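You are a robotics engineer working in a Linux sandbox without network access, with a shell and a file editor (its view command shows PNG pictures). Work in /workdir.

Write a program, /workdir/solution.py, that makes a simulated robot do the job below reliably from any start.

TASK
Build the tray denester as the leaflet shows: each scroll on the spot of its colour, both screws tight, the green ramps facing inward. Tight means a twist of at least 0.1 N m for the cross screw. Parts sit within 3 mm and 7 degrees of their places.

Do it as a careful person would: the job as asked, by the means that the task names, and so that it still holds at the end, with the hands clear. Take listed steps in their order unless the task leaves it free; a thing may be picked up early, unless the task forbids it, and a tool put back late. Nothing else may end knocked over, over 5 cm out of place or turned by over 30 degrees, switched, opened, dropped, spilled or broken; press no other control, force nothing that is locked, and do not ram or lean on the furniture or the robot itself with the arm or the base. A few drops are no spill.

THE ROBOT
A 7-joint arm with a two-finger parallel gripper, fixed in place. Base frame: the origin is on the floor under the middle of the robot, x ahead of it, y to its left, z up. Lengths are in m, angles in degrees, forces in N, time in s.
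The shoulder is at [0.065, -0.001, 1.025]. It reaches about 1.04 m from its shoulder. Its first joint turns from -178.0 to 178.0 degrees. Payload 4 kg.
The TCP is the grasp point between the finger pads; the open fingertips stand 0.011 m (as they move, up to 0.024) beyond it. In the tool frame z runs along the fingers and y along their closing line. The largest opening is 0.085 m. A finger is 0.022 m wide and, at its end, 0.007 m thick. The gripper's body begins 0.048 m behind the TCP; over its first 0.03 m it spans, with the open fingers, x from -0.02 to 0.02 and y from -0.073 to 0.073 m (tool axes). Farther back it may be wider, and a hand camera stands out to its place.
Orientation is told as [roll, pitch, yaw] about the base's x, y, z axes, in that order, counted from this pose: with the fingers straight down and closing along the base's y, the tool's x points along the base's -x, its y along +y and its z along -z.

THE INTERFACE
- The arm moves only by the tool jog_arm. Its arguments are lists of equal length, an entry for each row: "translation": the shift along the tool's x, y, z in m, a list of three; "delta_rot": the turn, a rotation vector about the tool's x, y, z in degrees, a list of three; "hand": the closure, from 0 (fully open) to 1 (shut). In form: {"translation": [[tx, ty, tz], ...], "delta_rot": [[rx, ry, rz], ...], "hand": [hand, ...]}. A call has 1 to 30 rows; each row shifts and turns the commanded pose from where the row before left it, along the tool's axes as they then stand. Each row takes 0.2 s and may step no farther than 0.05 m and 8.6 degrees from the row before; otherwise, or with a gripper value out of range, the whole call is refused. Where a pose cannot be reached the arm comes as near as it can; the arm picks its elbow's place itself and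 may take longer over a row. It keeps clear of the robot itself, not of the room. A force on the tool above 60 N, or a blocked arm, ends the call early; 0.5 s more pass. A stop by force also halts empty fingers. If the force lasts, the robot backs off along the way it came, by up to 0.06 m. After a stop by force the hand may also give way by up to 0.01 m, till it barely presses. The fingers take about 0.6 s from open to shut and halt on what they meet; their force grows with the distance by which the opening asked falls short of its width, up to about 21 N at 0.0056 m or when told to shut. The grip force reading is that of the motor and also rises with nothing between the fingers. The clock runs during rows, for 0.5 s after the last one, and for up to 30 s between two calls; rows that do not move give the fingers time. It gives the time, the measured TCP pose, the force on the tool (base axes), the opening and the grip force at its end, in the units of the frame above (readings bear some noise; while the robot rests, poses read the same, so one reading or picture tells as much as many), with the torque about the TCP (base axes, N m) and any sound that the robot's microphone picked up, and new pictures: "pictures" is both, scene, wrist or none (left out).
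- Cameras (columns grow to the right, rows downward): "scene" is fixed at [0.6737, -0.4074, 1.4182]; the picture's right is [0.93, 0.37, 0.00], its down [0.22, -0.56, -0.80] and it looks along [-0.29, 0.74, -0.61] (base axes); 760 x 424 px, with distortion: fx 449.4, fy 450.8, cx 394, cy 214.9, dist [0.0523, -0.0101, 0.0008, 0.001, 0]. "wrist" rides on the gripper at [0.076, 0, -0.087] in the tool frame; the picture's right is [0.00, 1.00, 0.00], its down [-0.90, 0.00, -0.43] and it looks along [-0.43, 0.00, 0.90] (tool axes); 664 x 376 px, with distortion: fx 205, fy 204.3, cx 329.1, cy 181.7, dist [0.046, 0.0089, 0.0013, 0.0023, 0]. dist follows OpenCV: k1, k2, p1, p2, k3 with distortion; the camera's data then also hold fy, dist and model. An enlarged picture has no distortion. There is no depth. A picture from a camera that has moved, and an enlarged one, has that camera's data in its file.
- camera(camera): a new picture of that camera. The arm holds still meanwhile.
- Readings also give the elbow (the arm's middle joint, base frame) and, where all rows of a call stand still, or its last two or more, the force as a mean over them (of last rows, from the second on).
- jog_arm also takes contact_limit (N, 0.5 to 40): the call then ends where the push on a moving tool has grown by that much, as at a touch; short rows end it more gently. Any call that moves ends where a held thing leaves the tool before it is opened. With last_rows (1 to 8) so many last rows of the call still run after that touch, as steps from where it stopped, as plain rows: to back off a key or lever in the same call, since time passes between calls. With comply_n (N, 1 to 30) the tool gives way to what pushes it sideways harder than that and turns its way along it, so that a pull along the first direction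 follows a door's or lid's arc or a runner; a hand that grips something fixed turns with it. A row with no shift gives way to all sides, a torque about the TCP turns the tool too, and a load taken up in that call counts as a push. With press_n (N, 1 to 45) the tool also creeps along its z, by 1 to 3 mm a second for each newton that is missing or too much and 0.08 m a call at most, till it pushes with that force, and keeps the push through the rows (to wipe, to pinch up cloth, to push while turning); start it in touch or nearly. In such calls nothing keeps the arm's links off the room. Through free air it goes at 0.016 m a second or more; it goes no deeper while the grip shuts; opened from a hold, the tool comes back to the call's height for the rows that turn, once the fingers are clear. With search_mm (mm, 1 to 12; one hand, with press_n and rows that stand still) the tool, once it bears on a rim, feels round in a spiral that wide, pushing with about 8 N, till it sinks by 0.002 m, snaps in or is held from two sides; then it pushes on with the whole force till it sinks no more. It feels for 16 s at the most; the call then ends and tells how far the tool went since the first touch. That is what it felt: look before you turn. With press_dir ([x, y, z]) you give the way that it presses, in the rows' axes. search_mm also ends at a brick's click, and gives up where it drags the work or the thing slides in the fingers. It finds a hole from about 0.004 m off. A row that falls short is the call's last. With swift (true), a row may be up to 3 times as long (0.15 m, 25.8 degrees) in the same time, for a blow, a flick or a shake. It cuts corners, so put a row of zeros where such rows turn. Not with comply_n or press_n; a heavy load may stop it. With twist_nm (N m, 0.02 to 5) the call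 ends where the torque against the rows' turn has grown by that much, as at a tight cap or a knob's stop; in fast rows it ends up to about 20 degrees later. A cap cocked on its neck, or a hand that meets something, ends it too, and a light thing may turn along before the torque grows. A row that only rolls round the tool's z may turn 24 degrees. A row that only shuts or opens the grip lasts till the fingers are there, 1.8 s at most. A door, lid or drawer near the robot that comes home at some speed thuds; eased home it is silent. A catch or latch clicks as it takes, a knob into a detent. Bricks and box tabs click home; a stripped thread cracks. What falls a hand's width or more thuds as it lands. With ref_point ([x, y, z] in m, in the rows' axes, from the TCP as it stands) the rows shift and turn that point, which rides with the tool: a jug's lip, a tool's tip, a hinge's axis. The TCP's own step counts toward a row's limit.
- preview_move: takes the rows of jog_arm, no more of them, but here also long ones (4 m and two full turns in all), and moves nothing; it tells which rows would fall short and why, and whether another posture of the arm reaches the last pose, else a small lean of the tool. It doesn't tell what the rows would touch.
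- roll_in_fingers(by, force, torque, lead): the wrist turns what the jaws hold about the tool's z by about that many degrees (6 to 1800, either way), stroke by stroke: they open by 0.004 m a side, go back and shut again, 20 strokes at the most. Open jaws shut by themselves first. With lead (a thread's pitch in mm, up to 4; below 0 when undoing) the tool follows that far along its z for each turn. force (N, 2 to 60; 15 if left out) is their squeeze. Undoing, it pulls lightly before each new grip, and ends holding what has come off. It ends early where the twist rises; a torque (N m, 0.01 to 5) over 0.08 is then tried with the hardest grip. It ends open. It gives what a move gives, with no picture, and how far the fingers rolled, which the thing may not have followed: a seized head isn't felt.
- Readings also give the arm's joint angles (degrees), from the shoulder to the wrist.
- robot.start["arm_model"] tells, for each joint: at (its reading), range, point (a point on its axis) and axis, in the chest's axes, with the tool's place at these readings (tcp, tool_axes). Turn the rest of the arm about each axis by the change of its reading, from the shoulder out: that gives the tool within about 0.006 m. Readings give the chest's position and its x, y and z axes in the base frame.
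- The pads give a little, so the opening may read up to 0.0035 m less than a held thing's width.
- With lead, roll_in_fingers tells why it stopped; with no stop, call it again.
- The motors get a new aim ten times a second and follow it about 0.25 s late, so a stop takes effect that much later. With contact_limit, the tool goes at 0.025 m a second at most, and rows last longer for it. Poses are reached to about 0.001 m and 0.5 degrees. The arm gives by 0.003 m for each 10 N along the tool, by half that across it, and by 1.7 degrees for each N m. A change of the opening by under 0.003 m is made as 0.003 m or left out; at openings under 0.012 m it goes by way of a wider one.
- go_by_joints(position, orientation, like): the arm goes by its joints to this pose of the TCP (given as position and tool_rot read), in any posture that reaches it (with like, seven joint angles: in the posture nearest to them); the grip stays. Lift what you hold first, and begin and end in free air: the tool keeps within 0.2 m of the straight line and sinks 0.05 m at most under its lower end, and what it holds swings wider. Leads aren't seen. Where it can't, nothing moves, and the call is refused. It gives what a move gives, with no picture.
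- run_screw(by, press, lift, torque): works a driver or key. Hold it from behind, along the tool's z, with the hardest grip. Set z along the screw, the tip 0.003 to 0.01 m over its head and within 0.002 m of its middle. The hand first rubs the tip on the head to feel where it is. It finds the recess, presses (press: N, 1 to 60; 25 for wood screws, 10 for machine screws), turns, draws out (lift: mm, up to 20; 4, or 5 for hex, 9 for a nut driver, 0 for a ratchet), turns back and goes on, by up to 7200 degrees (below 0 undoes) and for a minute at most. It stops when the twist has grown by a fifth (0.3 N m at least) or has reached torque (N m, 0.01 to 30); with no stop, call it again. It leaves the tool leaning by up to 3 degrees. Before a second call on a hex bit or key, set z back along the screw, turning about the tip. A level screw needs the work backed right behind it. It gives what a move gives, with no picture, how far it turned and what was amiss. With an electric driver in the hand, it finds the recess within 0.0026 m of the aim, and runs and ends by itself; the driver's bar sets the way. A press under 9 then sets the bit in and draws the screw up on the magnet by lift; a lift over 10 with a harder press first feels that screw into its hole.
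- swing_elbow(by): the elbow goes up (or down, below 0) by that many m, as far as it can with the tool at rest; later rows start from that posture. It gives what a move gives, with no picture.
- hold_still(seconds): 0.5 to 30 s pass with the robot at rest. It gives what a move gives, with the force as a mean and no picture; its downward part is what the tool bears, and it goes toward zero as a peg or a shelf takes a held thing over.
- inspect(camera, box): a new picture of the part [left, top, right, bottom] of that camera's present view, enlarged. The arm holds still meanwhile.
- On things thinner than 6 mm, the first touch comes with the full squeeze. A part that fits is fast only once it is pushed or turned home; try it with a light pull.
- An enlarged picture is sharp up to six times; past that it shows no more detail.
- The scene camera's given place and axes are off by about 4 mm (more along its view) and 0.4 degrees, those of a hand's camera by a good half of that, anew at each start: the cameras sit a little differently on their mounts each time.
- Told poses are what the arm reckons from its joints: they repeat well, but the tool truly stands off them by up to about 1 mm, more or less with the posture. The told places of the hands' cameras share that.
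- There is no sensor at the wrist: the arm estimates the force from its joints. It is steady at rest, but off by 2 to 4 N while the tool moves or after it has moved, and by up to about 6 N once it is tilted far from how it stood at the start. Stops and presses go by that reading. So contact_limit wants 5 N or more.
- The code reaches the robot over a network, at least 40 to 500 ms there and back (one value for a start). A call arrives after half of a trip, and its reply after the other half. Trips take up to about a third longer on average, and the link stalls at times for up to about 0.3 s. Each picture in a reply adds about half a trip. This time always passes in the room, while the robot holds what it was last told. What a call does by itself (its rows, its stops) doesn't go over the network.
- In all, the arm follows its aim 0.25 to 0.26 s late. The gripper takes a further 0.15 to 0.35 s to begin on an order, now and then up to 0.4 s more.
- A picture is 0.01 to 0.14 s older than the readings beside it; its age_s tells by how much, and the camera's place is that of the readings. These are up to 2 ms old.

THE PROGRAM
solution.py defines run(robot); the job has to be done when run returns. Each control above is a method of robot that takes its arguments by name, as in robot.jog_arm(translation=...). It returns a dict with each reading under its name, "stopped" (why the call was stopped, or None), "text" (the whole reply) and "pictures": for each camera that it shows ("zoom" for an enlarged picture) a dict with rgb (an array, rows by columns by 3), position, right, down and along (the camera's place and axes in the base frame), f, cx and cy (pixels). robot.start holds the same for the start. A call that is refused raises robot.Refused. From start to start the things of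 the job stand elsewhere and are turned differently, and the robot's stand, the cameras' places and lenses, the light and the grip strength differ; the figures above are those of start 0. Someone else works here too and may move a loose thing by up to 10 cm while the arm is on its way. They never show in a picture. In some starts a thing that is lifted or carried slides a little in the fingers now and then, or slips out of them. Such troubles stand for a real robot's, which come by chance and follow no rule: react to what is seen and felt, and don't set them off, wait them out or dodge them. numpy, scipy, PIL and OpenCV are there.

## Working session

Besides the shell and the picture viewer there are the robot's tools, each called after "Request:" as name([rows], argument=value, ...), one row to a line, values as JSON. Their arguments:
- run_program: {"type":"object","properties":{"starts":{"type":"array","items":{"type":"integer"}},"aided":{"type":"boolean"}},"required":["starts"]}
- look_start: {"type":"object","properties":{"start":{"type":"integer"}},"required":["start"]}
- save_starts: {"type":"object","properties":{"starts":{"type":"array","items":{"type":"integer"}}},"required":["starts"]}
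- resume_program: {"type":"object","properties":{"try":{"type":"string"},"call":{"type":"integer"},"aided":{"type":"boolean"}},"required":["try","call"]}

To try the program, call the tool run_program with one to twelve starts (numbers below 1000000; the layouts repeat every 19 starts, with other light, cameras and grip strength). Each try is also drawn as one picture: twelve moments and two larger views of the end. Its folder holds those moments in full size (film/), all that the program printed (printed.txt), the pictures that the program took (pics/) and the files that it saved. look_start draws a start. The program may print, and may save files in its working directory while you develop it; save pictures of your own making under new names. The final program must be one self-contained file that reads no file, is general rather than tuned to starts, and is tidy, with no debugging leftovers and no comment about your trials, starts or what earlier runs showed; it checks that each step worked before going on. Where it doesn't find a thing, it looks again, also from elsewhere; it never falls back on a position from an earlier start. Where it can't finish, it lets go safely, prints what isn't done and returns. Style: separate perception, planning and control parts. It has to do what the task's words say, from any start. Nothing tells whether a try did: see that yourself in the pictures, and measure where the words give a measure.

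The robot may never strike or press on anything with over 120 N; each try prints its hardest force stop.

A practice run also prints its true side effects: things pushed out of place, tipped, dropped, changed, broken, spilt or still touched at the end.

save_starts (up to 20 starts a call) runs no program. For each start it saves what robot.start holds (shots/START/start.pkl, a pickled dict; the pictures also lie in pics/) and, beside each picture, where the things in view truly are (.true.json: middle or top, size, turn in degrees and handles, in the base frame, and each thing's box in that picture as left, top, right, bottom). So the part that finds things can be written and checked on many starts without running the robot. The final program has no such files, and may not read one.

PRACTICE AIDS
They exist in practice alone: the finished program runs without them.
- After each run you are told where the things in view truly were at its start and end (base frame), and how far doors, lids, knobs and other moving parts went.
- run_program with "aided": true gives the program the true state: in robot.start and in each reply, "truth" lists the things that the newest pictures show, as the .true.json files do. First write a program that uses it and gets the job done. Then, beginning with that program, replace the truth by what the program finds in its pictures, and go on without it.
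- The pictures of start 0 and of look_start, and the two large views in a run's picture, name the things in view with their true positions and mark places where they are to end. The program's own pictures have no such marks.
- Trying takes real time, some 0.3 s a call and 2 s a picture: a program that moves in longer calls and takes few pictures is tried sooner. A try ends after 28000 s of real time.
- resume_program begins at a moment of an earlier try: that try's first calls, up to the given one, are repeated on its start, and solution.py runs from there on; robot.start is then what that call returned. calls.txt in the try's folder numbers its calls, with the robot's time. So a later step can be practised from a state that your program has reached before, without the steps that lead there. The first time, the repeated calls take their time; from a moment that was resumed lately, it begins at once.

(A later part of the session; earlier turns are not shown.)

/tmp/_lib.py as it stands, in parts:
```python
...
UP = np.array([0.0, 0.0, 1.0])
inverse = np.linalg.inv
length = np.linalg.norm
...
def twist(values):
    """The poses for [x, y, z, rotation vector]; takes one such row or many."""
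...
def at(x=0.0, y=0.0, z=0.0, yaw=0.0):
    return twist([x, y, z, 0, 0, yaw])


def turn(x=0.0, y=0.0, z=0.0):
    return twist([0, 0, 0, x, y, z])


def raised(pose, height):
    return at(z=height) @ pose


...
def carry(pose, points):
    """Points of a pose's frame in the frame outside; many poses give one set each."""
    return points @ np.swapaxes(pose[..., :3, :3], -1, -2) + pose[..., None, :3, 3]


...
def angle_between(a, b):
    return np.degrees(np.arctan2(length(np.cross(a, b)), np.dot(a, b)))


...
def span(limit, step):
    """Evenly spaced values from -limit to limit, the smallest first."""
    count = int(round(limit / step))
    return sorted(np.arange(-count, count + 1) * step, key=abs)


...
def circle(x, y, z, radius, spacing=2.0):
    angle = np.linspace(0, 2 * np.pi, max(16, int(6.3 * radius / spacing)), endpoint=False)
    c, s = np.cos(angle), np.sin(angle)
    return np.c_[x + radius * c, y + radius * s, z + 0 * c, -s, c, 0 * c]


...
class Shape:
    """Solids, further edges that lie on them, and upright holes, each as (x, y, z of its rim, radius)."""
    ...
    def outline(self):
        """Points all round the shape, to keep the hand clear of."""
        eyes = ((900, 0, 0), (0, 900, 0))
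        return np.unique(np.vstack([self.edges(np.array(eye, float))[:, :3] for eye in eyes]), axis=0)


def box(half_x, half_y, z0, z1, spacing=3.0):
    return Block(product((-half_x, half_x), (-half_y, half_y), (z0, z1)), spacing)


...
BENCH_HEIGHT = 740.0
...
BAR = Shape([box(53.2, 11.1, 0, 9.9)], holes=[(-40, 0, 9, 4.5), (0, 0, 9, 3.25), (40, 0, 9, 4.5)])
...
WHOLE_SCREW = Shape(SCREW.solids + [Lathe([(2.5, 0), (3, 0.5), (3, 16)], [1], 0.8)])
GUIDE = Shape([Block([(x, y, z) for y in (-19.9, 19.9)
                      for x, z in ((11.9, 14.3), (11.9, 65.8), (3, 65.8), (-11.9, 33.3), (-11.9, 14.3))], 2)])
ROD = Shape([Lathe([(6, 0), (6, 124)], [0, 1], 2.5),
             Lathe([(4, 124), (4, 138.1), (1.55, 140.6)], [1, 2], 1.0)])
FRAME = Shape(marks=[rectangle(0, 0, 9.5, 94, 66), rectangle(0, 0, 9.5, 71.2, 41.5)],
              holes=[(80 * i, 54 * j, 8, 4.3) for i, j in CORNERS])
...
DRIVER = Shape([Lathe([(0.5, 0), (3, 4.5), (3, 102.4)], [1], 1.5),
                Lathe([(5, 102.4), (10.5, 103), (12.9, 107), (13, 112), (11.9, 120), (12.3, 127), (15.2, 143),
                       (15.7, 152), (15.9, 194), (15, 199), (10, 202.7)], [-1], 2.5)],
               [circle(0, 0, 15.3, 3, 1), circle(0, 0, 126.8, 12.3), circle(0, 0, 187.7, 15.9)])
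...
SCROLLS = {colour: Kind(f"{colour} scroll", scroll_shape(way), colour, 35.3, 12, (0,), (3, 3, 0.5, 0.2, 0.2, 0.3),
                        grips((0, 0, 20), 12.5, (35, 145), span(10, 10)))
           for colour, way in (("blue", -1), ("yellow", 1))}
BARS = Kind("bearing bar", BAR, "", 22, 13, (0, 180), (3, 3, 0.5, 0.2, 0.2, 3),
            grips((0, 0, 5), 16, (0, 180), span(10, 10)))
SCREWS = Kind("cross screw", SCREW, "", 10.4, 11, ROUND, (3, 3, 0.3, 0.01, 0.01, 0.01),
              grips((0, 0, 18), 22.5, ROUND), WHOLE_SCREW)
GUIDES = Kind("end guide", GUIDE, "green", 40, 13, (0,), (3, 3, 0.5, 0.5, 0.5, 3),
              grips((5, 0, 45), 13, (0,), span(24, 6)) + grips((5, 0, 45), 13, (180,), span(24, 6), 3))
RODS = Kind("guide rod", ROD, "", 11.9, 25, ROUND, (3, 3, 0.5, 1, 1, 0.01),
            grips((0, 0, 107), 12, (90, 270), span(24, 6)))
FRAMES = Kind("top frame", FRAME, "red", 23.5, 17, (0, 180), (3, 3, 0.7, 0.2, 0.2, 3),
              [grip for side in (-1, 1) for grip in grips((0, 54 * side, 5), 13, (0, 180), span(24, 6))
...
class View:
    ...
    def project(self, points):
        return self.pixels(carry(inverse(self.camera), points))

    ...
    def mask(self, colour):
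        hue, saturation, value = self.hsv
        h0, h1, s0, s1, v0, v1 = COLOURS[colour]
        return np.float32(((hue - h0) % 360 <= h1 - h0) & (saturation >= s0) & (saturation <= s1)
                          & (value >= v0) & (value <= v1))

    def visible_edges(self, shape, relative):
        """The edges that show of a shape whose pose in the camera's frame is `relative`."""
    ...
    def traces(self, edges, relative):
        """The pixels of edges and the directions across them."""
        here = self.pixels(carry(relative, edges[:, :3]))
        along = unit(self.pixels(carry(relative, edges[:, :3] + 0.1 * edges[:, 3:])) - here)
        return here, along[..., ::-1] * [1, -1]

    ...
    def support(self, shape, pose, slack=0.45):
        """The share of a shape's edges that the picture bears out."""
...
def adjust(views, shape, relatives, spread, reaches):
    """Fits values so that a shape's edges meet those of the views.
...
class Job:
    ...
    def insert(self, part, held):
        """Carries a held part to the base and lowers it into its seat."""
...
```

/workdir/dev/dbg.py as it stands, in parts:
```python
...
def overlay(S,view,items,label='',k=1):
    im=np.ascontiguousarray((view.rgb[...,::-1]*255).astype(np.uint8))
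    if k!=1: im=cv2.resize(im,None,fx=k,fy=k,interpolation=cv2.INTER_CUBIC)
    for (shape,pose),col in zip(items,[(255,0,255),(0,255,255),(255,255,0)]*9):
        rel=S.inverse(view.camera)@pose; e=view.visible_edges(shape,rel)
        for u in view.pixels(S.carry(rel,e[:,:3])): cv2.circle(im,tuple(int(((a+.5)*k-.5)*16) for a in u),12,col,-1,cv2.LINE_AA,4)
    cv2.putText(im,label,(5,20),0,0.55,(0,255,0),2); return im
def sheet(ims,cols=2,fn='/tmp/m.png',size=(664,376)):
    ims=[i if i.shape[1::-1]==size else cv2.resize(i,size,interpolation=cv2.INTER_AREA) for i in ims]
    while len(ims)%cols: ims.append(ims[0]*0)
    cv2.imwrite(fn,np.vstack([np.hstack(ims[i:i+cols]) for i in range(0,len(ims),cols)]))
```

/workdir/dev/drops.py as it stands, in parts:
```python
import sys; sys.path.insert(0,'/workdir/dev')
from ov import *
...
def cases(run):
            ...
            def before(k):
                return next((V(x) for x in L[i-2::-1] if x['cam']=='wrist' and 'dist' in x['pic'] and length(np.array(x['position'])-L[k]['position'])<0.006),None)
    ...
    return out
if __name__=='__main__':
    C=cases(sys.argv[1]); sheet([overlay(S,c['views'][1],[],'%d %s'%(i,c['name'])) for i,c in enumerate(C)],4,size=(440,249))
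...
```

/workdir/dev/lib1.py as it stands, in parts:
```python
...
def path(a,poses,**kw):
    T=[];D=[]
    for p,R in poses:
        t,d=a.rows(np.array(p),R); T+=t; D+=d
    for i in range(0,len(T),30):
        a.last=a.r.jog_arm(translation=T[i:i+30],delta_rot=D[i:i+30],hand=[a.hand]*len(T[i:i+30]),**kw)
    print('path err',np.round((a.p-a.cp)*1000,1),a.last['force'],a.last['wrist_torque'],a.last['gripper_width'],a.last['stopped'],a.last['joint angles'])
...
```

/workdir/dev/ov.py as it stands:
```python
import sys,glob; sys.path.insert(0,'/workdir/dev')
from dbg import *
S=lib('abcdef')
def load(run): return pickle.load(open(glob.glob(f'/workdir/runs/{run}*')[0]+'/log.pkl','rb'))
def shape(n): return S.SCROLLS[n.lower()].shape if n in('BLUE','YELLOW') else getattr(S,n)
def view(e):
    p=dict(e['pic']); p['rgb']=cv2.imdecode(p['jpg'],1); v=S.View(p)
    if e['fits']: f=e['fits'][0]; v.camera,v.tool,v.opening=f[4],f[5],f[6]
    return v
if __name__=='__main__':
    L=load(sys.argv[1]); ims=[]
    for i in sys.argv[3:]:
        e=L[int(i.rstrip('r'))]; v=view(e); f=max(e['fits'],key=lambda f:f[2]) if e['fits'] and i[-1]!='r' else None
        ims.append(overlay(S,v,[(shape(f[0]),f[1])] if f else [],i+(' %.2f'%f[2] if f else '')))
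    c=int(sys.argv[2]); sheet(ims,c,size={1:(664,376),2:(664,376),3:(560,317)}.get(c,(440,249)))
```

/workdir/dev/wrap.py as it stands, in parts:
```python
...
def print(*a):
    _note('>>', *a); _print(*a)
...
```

View /tmp/m2.png

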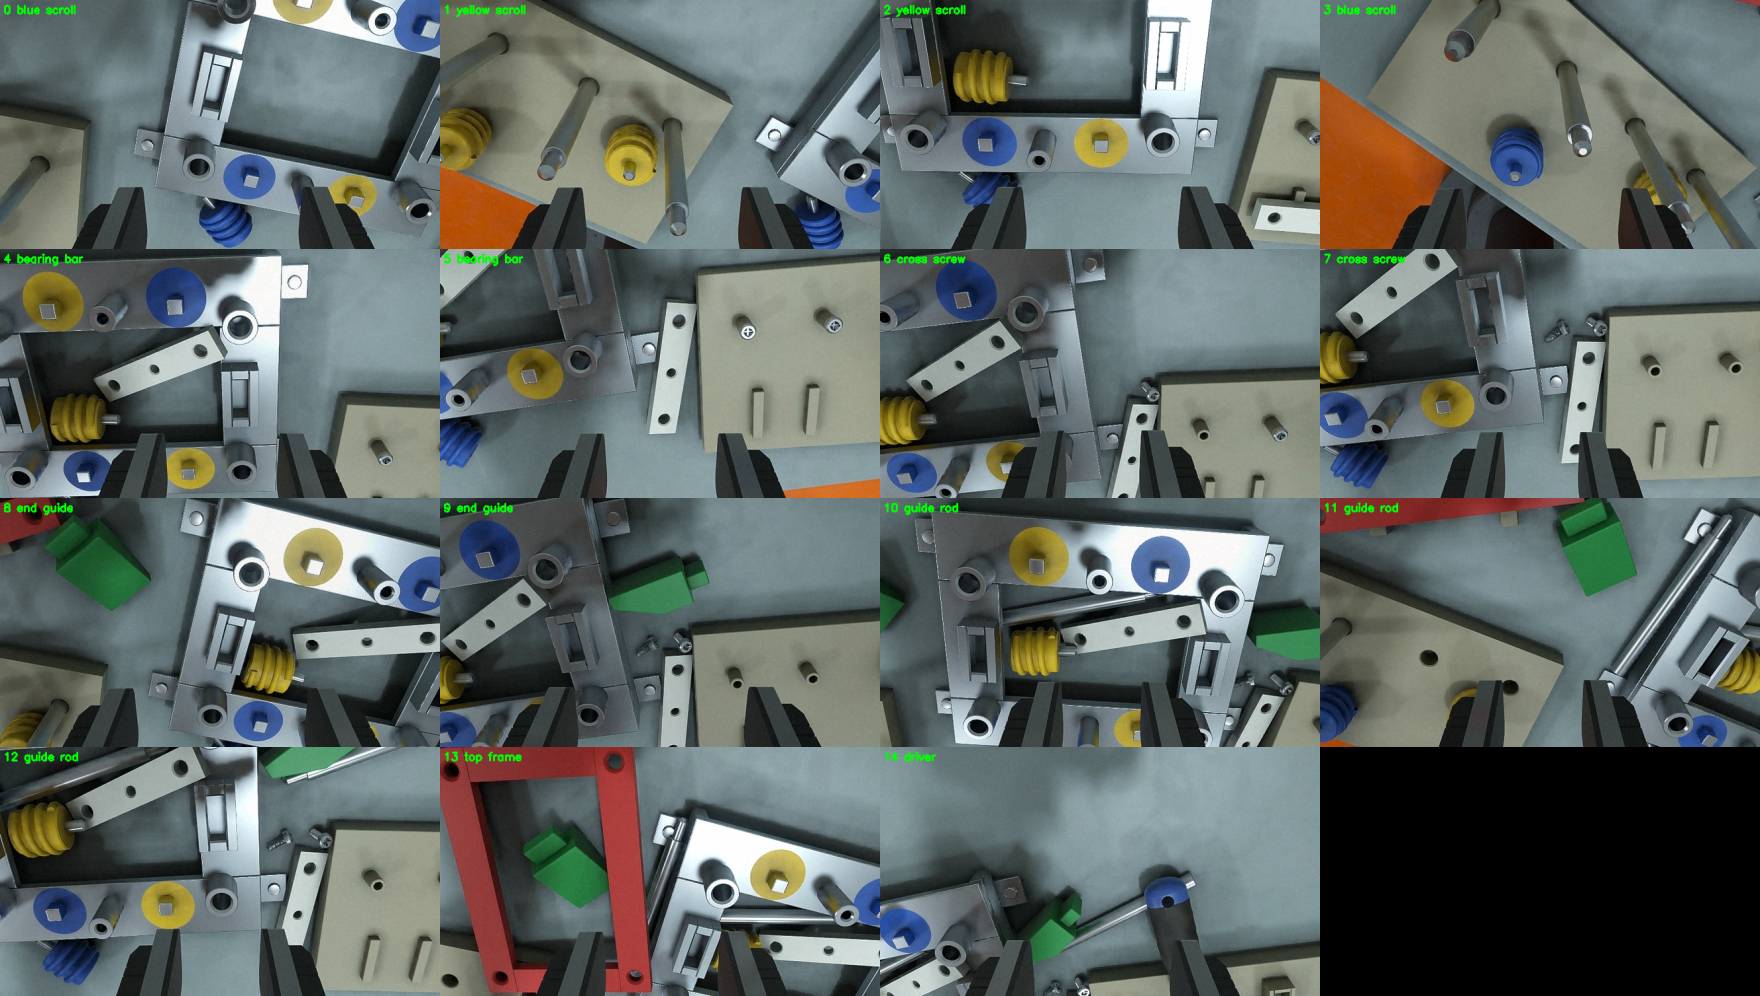

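View /tmp/m.png

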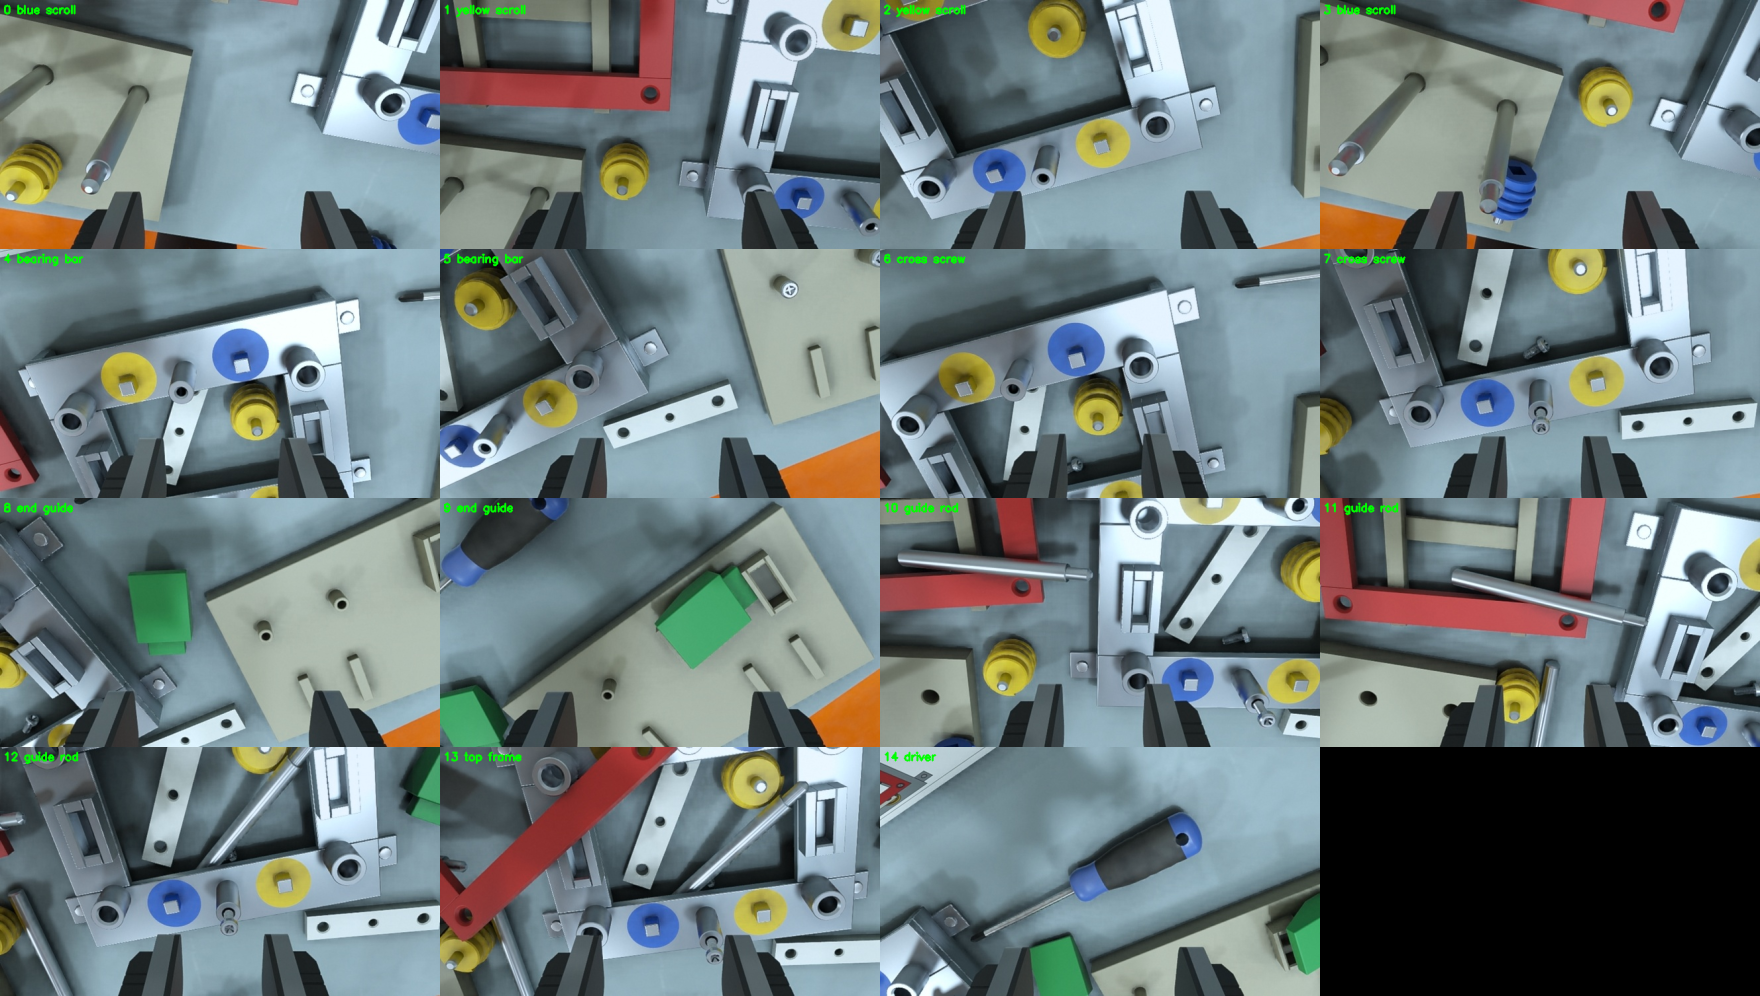

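```bash
cd /workdir; cat > /tmp/t1.py <<'E'
import sys; sys.path.insert(0,'/workdir/dev')
from drops import *
def change(before, after):
    gain=np.median(after.rgb,axis=(0,1))/np.median(before.rgb,axis=(0,1))
    a,b=(np.log(cv2.GaussianBlur(x,(0,0),0.8)+0.06) for x in (before.rgb*np.float32(gain),after.rgb))
    k=np.ones((3,3))
    d=np.maximum(np.maximum(b-cv2.dilate(a,k),cv2.erode(a,k)-b),np.maximum(a-cv2.dilate(b,k),cv2.erode(b,k)-a)).max(2)
    return np.maximum(d,0)
ims=[]
for run,idx in (('028_start6',(0,2,6,7,10,12)),('028_start5',(0,6,7,11)),('028_start1',(6,10))):
    C=cases(run)
    for i in idx:
        c=C[i]
        for b,a in c['pairs']:
            if b is None: ims.append(np.zeros((376,664,3),np.uint8)); continue
            d=change(b,a); im=(a.rgb[...,::-1]*110).astype(np.uint8); im[...,2]=np.clip(im[...,2]+d*900,0,255)
            im=np.ascontiguousarray(im); u=a.project(np.array(c['truth'][0]['centre'])[None]*1000)[0]
            cv2.circle(im,tuple(int(x) for x in u),28,(0,255,0),1); cv2.putText(im,'%s %d %s'%(run[-1],i,c['name']),(5,20),0,.6,(0,255,0),2); ims.append(im)
sheet(ims,4,size=(440,249))
E
python /tmp/t1.py
```

```text
(no output)
```

View /tmp/m.png

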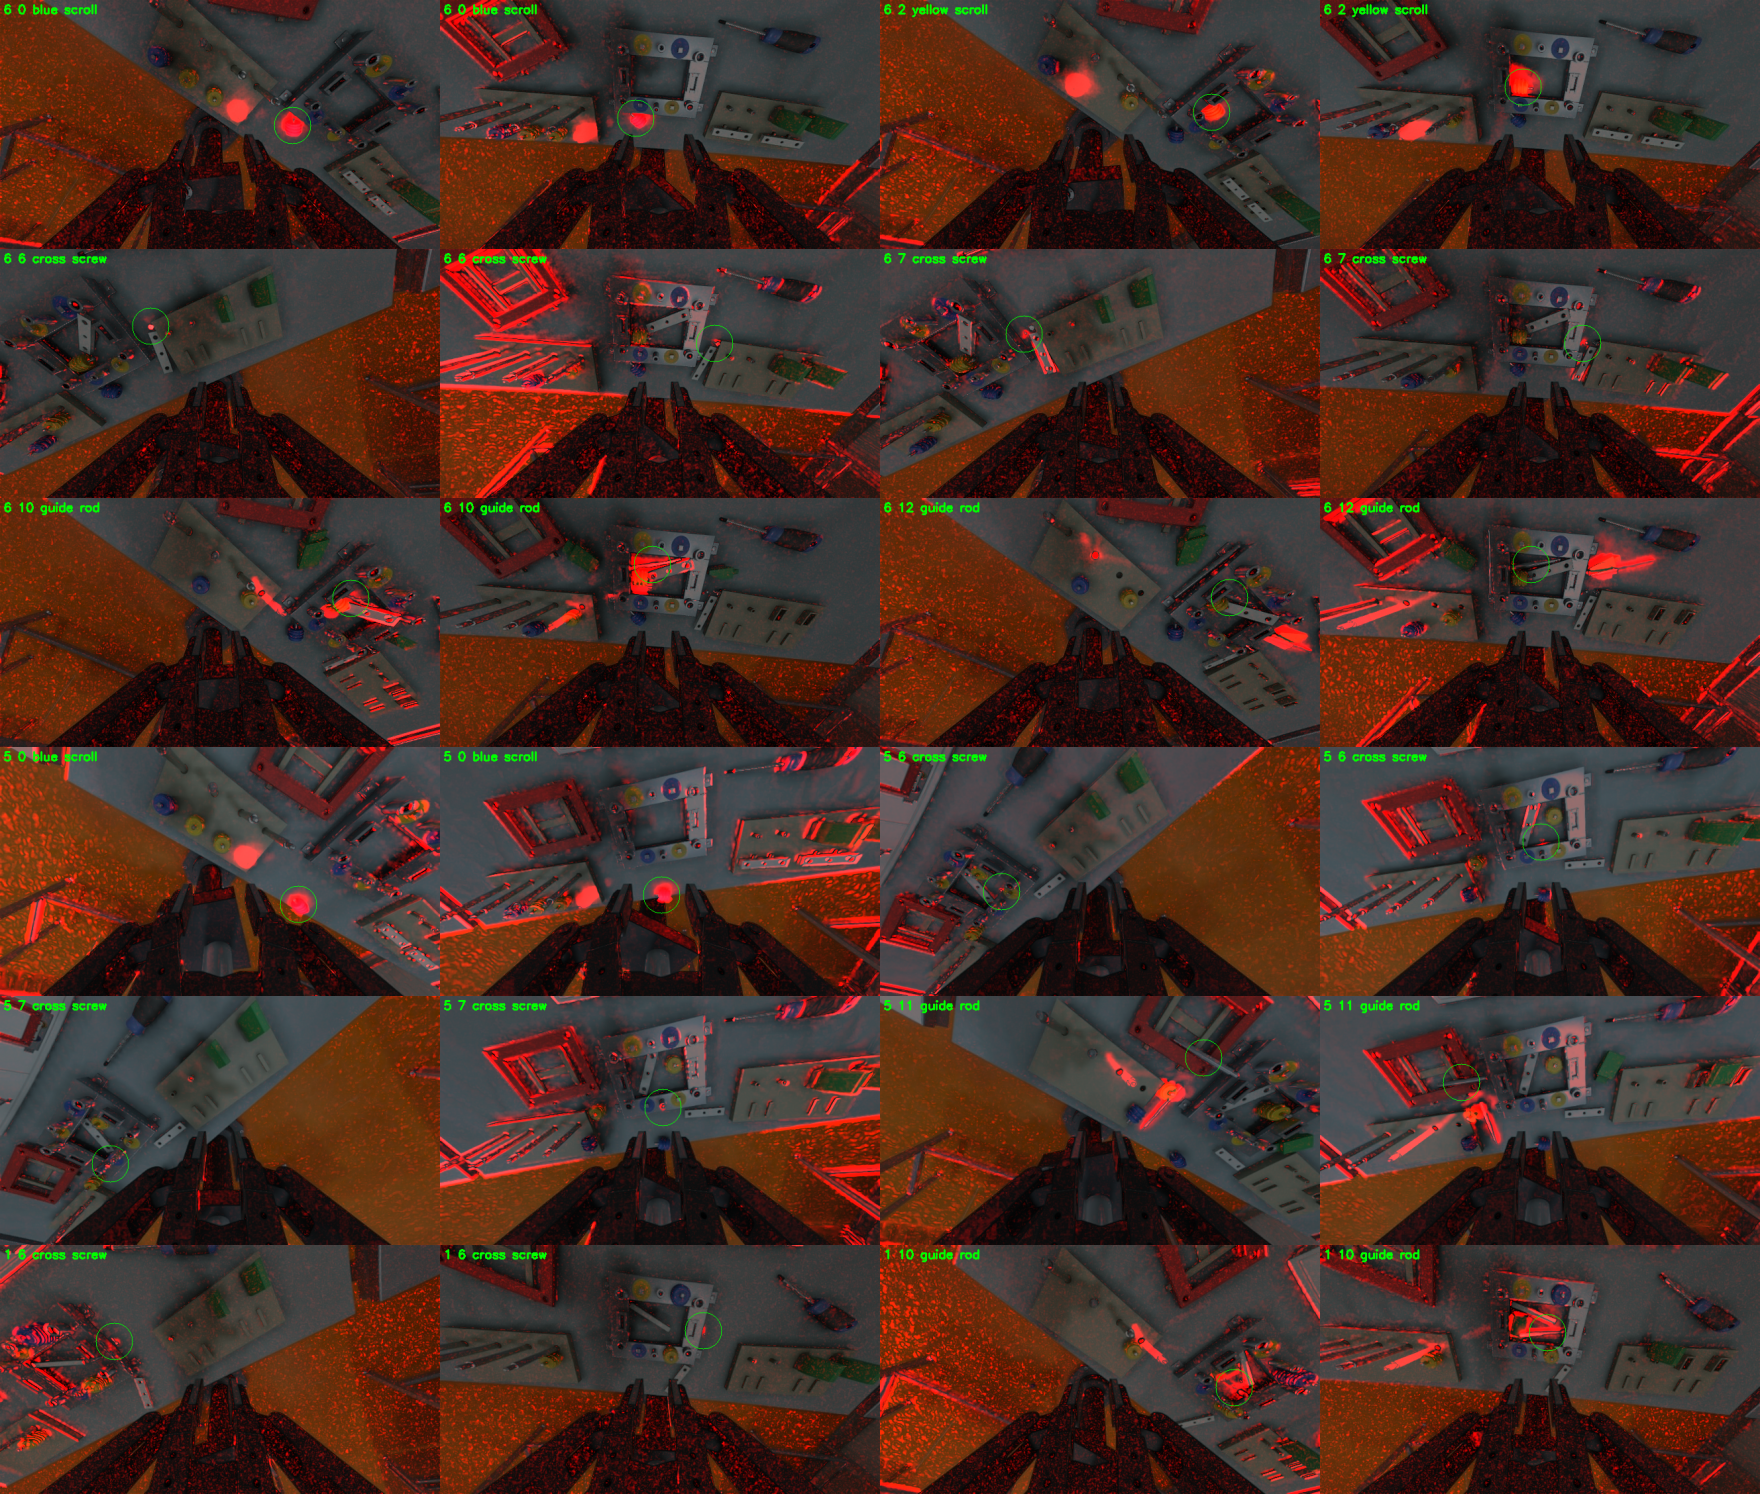

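```bash
cd /workdir; cat > /tmp/h1.py <<'E'
import sys,time; sys.path.insert(0,'/workdir/dev')
from drops import *
from scipy.spatial import cKDTree
WHOLE_GUIDE = Shape(GUIDE.solids + [box(5, 13.8, 0, 14.3, 2)])
K={'blue scroll':(SCROLLS['blue'].shape,'blue',[at(),turn(y=90)],(4,0,24),2.0),
   'yellow scroll':(SCROLLS['yellow'].shape,'yellow',[at(),turn(y=90)],(4,0,24),2.0),
   'bearing bar':(BAR,'',[at(),turn(x=90)],(53,11,0),2.0),
   'cross screw':(WHOLE_SCREW,'',[at(),turn(y=79),turn(y=180)],(0,0,10),1.0),
   'end guide':(WHOLE_GUIDE,'green',[at(),turn(y=90),turn(y=-115),turn(x=90),turn(x=-90)],(0,20,30),3.0),
   'guide rod':(ROD,'',[at(),turn(y=90)],(0,0,70),2.0),
   'top frame':(FRAME,'red',[at()],(94,66,0),4.0),
   'driver':(DRIVER,'',[turn(y=86.5)],(0,0,100),3.0)}
def sparse(features, gap):
    tree, free, kept = cKDTree(features), np.ones(len(features), bool), []
    for k in range(len(features)):
        if free[k]:
            kept.append(k); free[tree.query_ball_point(features[k], gap)] = False
    return kept
def attitudes(lies, extent, cell):
    tilts = sorted(((x, y) for x, y in product(span(30, 3), repeat=2) if np.hypot(x, y) <= 30), key=length)
    yaws = twist([(0,0,0,0,0,a) for a in range(0, 360, 2)])
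    poses = np.concatenate([turn(*tilt) @ yaws @ lie for tilt in tilts for lie in lies])
    return poses[sparse((poses[:, :3, :3] * extent).reshape(-1, 9), 2.2 * cell)]
def layers(view, colour, corner, count, levels, cell):
    """volume[bin, z, y, x]"""
    gx, gy = view.slopes
    xx, yy, xy = (gx * gx).sum(2), (gy * gy).sum(2), (gx * gy).sum(2)
    weight = 1 / (xx + yy + (2 * view.grain) ** 2)
    if colour: weight = weight * cv2.dilate(view.mask(colour), np.ones((5, 5)))
    centre = corner + [count * cell / 2, count * cell / 2, 40]
    sc = view.focal[0] / carry(inverse(view.camera), centre[None])[0, 2]
    bias = cv2.GaussianBlur(np.dstack([(xx - yy) * weight, 2 * xy * weight]), (0, 0), max(0.7, 0.6 * cell * sc))
    g = np.stack(np.meshgrid(np.arange(count) * cell, np.arange(count) * cell, [0.0]), -1)[:, :, 0] + corner
    f = np.array([cv2.remap(bias, np.float32(view.project(g + 2 * cell * k * UP)), None, cv2.INTER_LINEAR) for k in range(levels)])
    a = np.arange(8) * np.pi / 4
    return np.int16([np.clip(200 * (f[..., 0] * np.cos(t) + f[..., 1] * np.sin(t)), -CLIP, CLIP) for t in a])
CLIP=90
_A={}
def hunt(views, name, around, radius):
    shape, colour, lies, extent, cell = K[name]
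    middle = (shape.outline.min(0) + shape.outline.max(0)) / 2
    reach = length(shape.outline - middle, axis=1).max() + 2 * cell
    corner = np.r_[around[:2] - radius - reach, BENCH_HEIGHT - 2 * cell]
    n, nz = int(2 * radius / cell), int(45 / cell)
    vols = [layers(v, colour, corner, n + int(2 * reach / cell) + 2, nz + int(reach / cell) + 2, cell) for v in views]
    if name not in _A: _A[name]=attitudes(lies, extent, cell)
    found = []
    for att in _A[name]:
        pose = att @ at(*-middle); pose = raised(pose, -carry(pose, shape.outline)[:, 2].min())
        score = np.zeros((nz, n, n), np.int16)
        for v, vol in zip(views, vols):
            rel = inverse(v.camera) @ at(*around[:2], BENCH_HEIGHT + 15) @ pose
            tool, v.tool = v.tool, None
            edges = v.visible_edges(shape, rel); v.tool = tool
            if len(edges) < 12: continue
            edges = edges[np.linspace(0, len(edges) - 1, 40).astype(int)]
            _, across = v.traces(edges, rel)
            bins = np.round(np.arctan2(across[:, 1], across[:, 0]) * 8 / np.pi).astype(int) % 8
            idx = np.round((carry(pose, edges[:, :3]) + [reach, reach, 0]) / [cell, cell, 2 * cell]).astype(int)
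            for b, (x, y, z) in zip(bins, idx):
                score += vol[b, z:z + nz, y:y + n, x:x + n]
        for _ in range(3):
            z, y, x = np.unravel_index(score.argmax(), score.shape)
            found.append((score[z, y, x] / (40 * len(views) * CLIP), at(*corner + [reach + x * cell, reach + y * cell, 2 * cell * z]) @ pose))
            r = int(20 / cell); score[:, max(y - r, 0):y + r, max(x - r, 0):x + r] = 0
    found.sort(key=lambda f: -f[0])
    poses = np.array([p for _, p in found]); feats = np.c_[(poses[:, :3, :3] * extent).reshape(-1, 9), carry(poses, middle[None])[:, 0]]
    return [found[k] for k in sparse(feats, 6 * cell)], middle
def fit3(views, shape, guess, middle, cell):
    fr = at(*carry(guess, middle[None])[0]); own = inverse(fr) @ guess
    seen = [inverse(v.camera) @ fr for v in views]
    ok = [k for k,v in enumerate(views) if len(v.visible_edges(shape, seen[k] @ own)) >= 20]
    if len(ok) < 2: return guess, [0, 0, 0]
    vals = adjust([views[k] for k in ok], shape, lambda v: [seen[k] @ twist(v) @ own for k in ok], (4, 4, 4, 10, 10, 10), (1.5 * cell, cell, 1.5, 1.0, 0.8))
    pose = fr @ twist(vals) @ own
    return pose, [v.support(shape, pose) for v in views]
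if __name__=='__main__':
  for run in sys.argv[1].split(','):
    C=cases(run); ims=[]
    for i,c in enumerate(C):
        if len(sys.argv)>2 and str(i) not in sys.argv[2:]: continue
        t=time.time(); cand,middle=hunt(c['views'],c['name'],c['pt'],120); t1=time.time()-t
        shape=K[c['name']][0]; res=[]
        for k,(s,p) in enumerate(cand[:25]):
            p2,sup=fit3(c['views'],shape,p,middle,K[c['name']][4]); m=carry(p2,middle[None])[0]
            err=min([length(np.array(y['centre'])*1000-m) for y in c['truth']] or [999])
            res.append((np.mean(sorted(sup)[1:]),k,s,err,p2,sup))
        res.sort(key=lambda r:-r[0])
        wrong=[r for r in res if r[3]>8]
        print(run[-1],i,c['name'],len(_A[c['name']]),'t %.0f %.0f'%(t1,time.time()-t-t1),'| best sup %.2f rank %d sc %.2f err %.1f tilt %.0f'%(*res[0][:4],angle_between(res[0][4][:3,2],UP)),np.round(res[0][5],2),'| wrong', '%.2f rank %d sc %.2f'%wrong[0][:3] if wrong else '', '| true',next(('%.2f rank %d sc %.2f'%r[:3] for r in res if r[3]<=8),''),flush=True)
        ims.append(overlay(S,c['views'][int(np.argmax(res[0][5]))],[(shape,res[0][4])],'%d %.2f'%(i,res[0][0])))
    sheet(ims,4,size=(440,249),fn='/tmp/h_%s.png'%run[-1])
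E
export OMP_NUM_THREADS=1 OPENBLAS_NUM_THREADS=1; (timeout 570 python /tmp/h1.py 028_start6 2 4 6 7 9 10 13 > /tmp/o6.txt 2>&1 &) ; sleep 3; timeout 560 python /tmp/h1.py 028_start5 1 3 4 7 8 10 12 14; sleep 5; cat /tmp/o6.txt
```

```text
5 1 yellow scroll 343 t 5 2 | best sup 0.62 rank 0 sc 0.85 err 0.7 tilt 0 [0.49 0.56 0.68] | wrong 0.23 rank 20 sc 0.26 | true 0.62 rank 0 sc 0.85
5 3 blue scroll 343 t 5 2 | best sup 0.35 rank 20 sc 0.22 err 1.8 tilt 84 [0.21 0.28 0.42] | wrong 0.26 rank 6 sc 0.29 | true 0.35 rank 20 sc 0.22
5 4 bearing bar 3371 t 40 2 | best sup 0.78 rank 0 sc 0.59 err 1.0 tilt 0 [0.8  0.58 0.77] | wrong 0.58 rank 21 sc 0.45 | true 0.78 rank 0 sc 0.59
5 7 cross screw 148 t 9 1 | best sup 0.73 rank 0 sc 0.81 err 0.9 tilt 1 [0.76 0.69 0.7 ] | wrong 0.56 rank 14 sc 0.52 | true 0.73 rank 0 sc 0.81
5 8 end guide 1933 t 25 3 | best sup 0.66 rank 1 sc 0.48 err 1.2 tilt 89 [0.68 0.64 0.59] | wrong 0.48 rank 3 sc 0.43 | true 0.66 rank 1 sc 0.48
5 10 guide rod 1437 t 13 1 | best sup 0.47 rank 1 sc 0.47 err 1.0 tilt 73 [0.38 0.47 0.47] | wrong 0.38 rank 11 sc 0.42 | true 0.47 rank 1 sc 0.47
5 12 guide rod 1437 t 14 1 | best sup 0.43 rank 11 sc 0.40 err 11.9 tilt 74 [0.36 0.5  0.17] | wrong 0.43 rank 11 sc 0.40 | true 0.34 rank 7 sc 0.41
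5 14 driver 1179 t 10 2 | best sup 0.77 rank 0 sc 0.70 err 3.6 tilt 86 [0.55 0.71 0.83] | wrong 0.45 rank 4 sc 0.45 | true 0.77 rank 0 sc 0.70
6 2 yellow scroll 343 t 5 2 | best sup 0.36 rank 23 sc 0.25 err 15.5 tilt 93 [0.35 0.38 0.16] | wrong 0.36 rank 23 sc 0.25 | true 0.24 rank 14 sc 0.27
6 4 bearing bar 3371 t 40 2 | best sup 0.79 rank 1 sc 0.69 err 2.0 tilt 18 [0.67 0.91 0.2 ] | wrong 0.51 rank 21 sc 0.41 | true 0.79 rank 1 sc 0.69
6 6 cross screw 148 t 10 1 | best sup 0.58 rank 11 sc 0.53 err 3.3 tilt 161 [0.41 0.56 0.59] | wrong 0.57 rank 5 sc 0.59 | true 0.58 rank 11 sc 0.53
6 7 cross screw 148 t 9 1 | best sup 0.54 rank 2 sc 0.57 err 50.3 tilt 172 [0.67 0.32 0.41] | wrong 0.54 rank 2 sc 0.57 | true 0.51 rank 0 sc 0.68
6 9 end guide 1933 t 25 3 | best sup 0.55 rank 0 sc 0.35 err 1.9 tilt 91 [0.38 0.73 0.12] | wrong 0.39 rank 4 sc 0.27 | true 0.55 rank 0 sc 0.35
6 10 guide rod 1437 t 14 2 | best sup 0.38 rank 8 sc 0.46 err 35.4 tilt 97 [0.1  0.41 0.35] | wrong 0.38 rank 8 sc 0.46 | true 
6 13 top frame 4399 t 24 2 | best sup 0.62 rank 0 sc 0.44 err 3.4 tilt 5 [0.63 0.4  0.6 ] | wrong 0.50 rank 10 sc 0.25 | true 0.62 rank 0 sc 0.44
```

```bash
cd /workdir; cat > /tmp/t2.py <<'E'
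import sys; sys.path.insert(0,'/tmp')
from h1 import *
ims=[]
for run,i in (('028_start6',2),('028_start5',3),('028_start5',10),('028_start5',12),('028_start6',7)):
    c=cases(run)[i]; cand,middle=hunt(c['views'],c['name'],c['pt'],120); shape=K[c['name']][0]
    T=np.array(c['truth'][0]['centre'])*1000
    near=[p for s,p in cand[:200] if length(carry(p,middle[None])[0]-T)<9][:6]
    p,sup=max((fit3(c['views'],shape,p,middle,K[c['name']][4]) for p in near),key=lambda r:sum(r[1]))
    for v,s in zip(c['views'],sup):
        im=overlay(S,v,[(shape,p)],'',3); u=v.project(T[None])[0]*3; w=int(min(330,length(np.ptp(shape.outline,axis=0))*3.2+30))
        im=cv2.getRectSubPix(im,(2*w,int(2*w*.57)),tuple(map(float,u))); im=cv2.resize(im,(560,317)); cv2.putText(im,'%.2f'%s,(5,20),0,.6,(0,255,0),2); ims.append(im)
sheet(ims,3,size=(560,317))
E
python /tmp/t2.py
```

```text
(no output)
```

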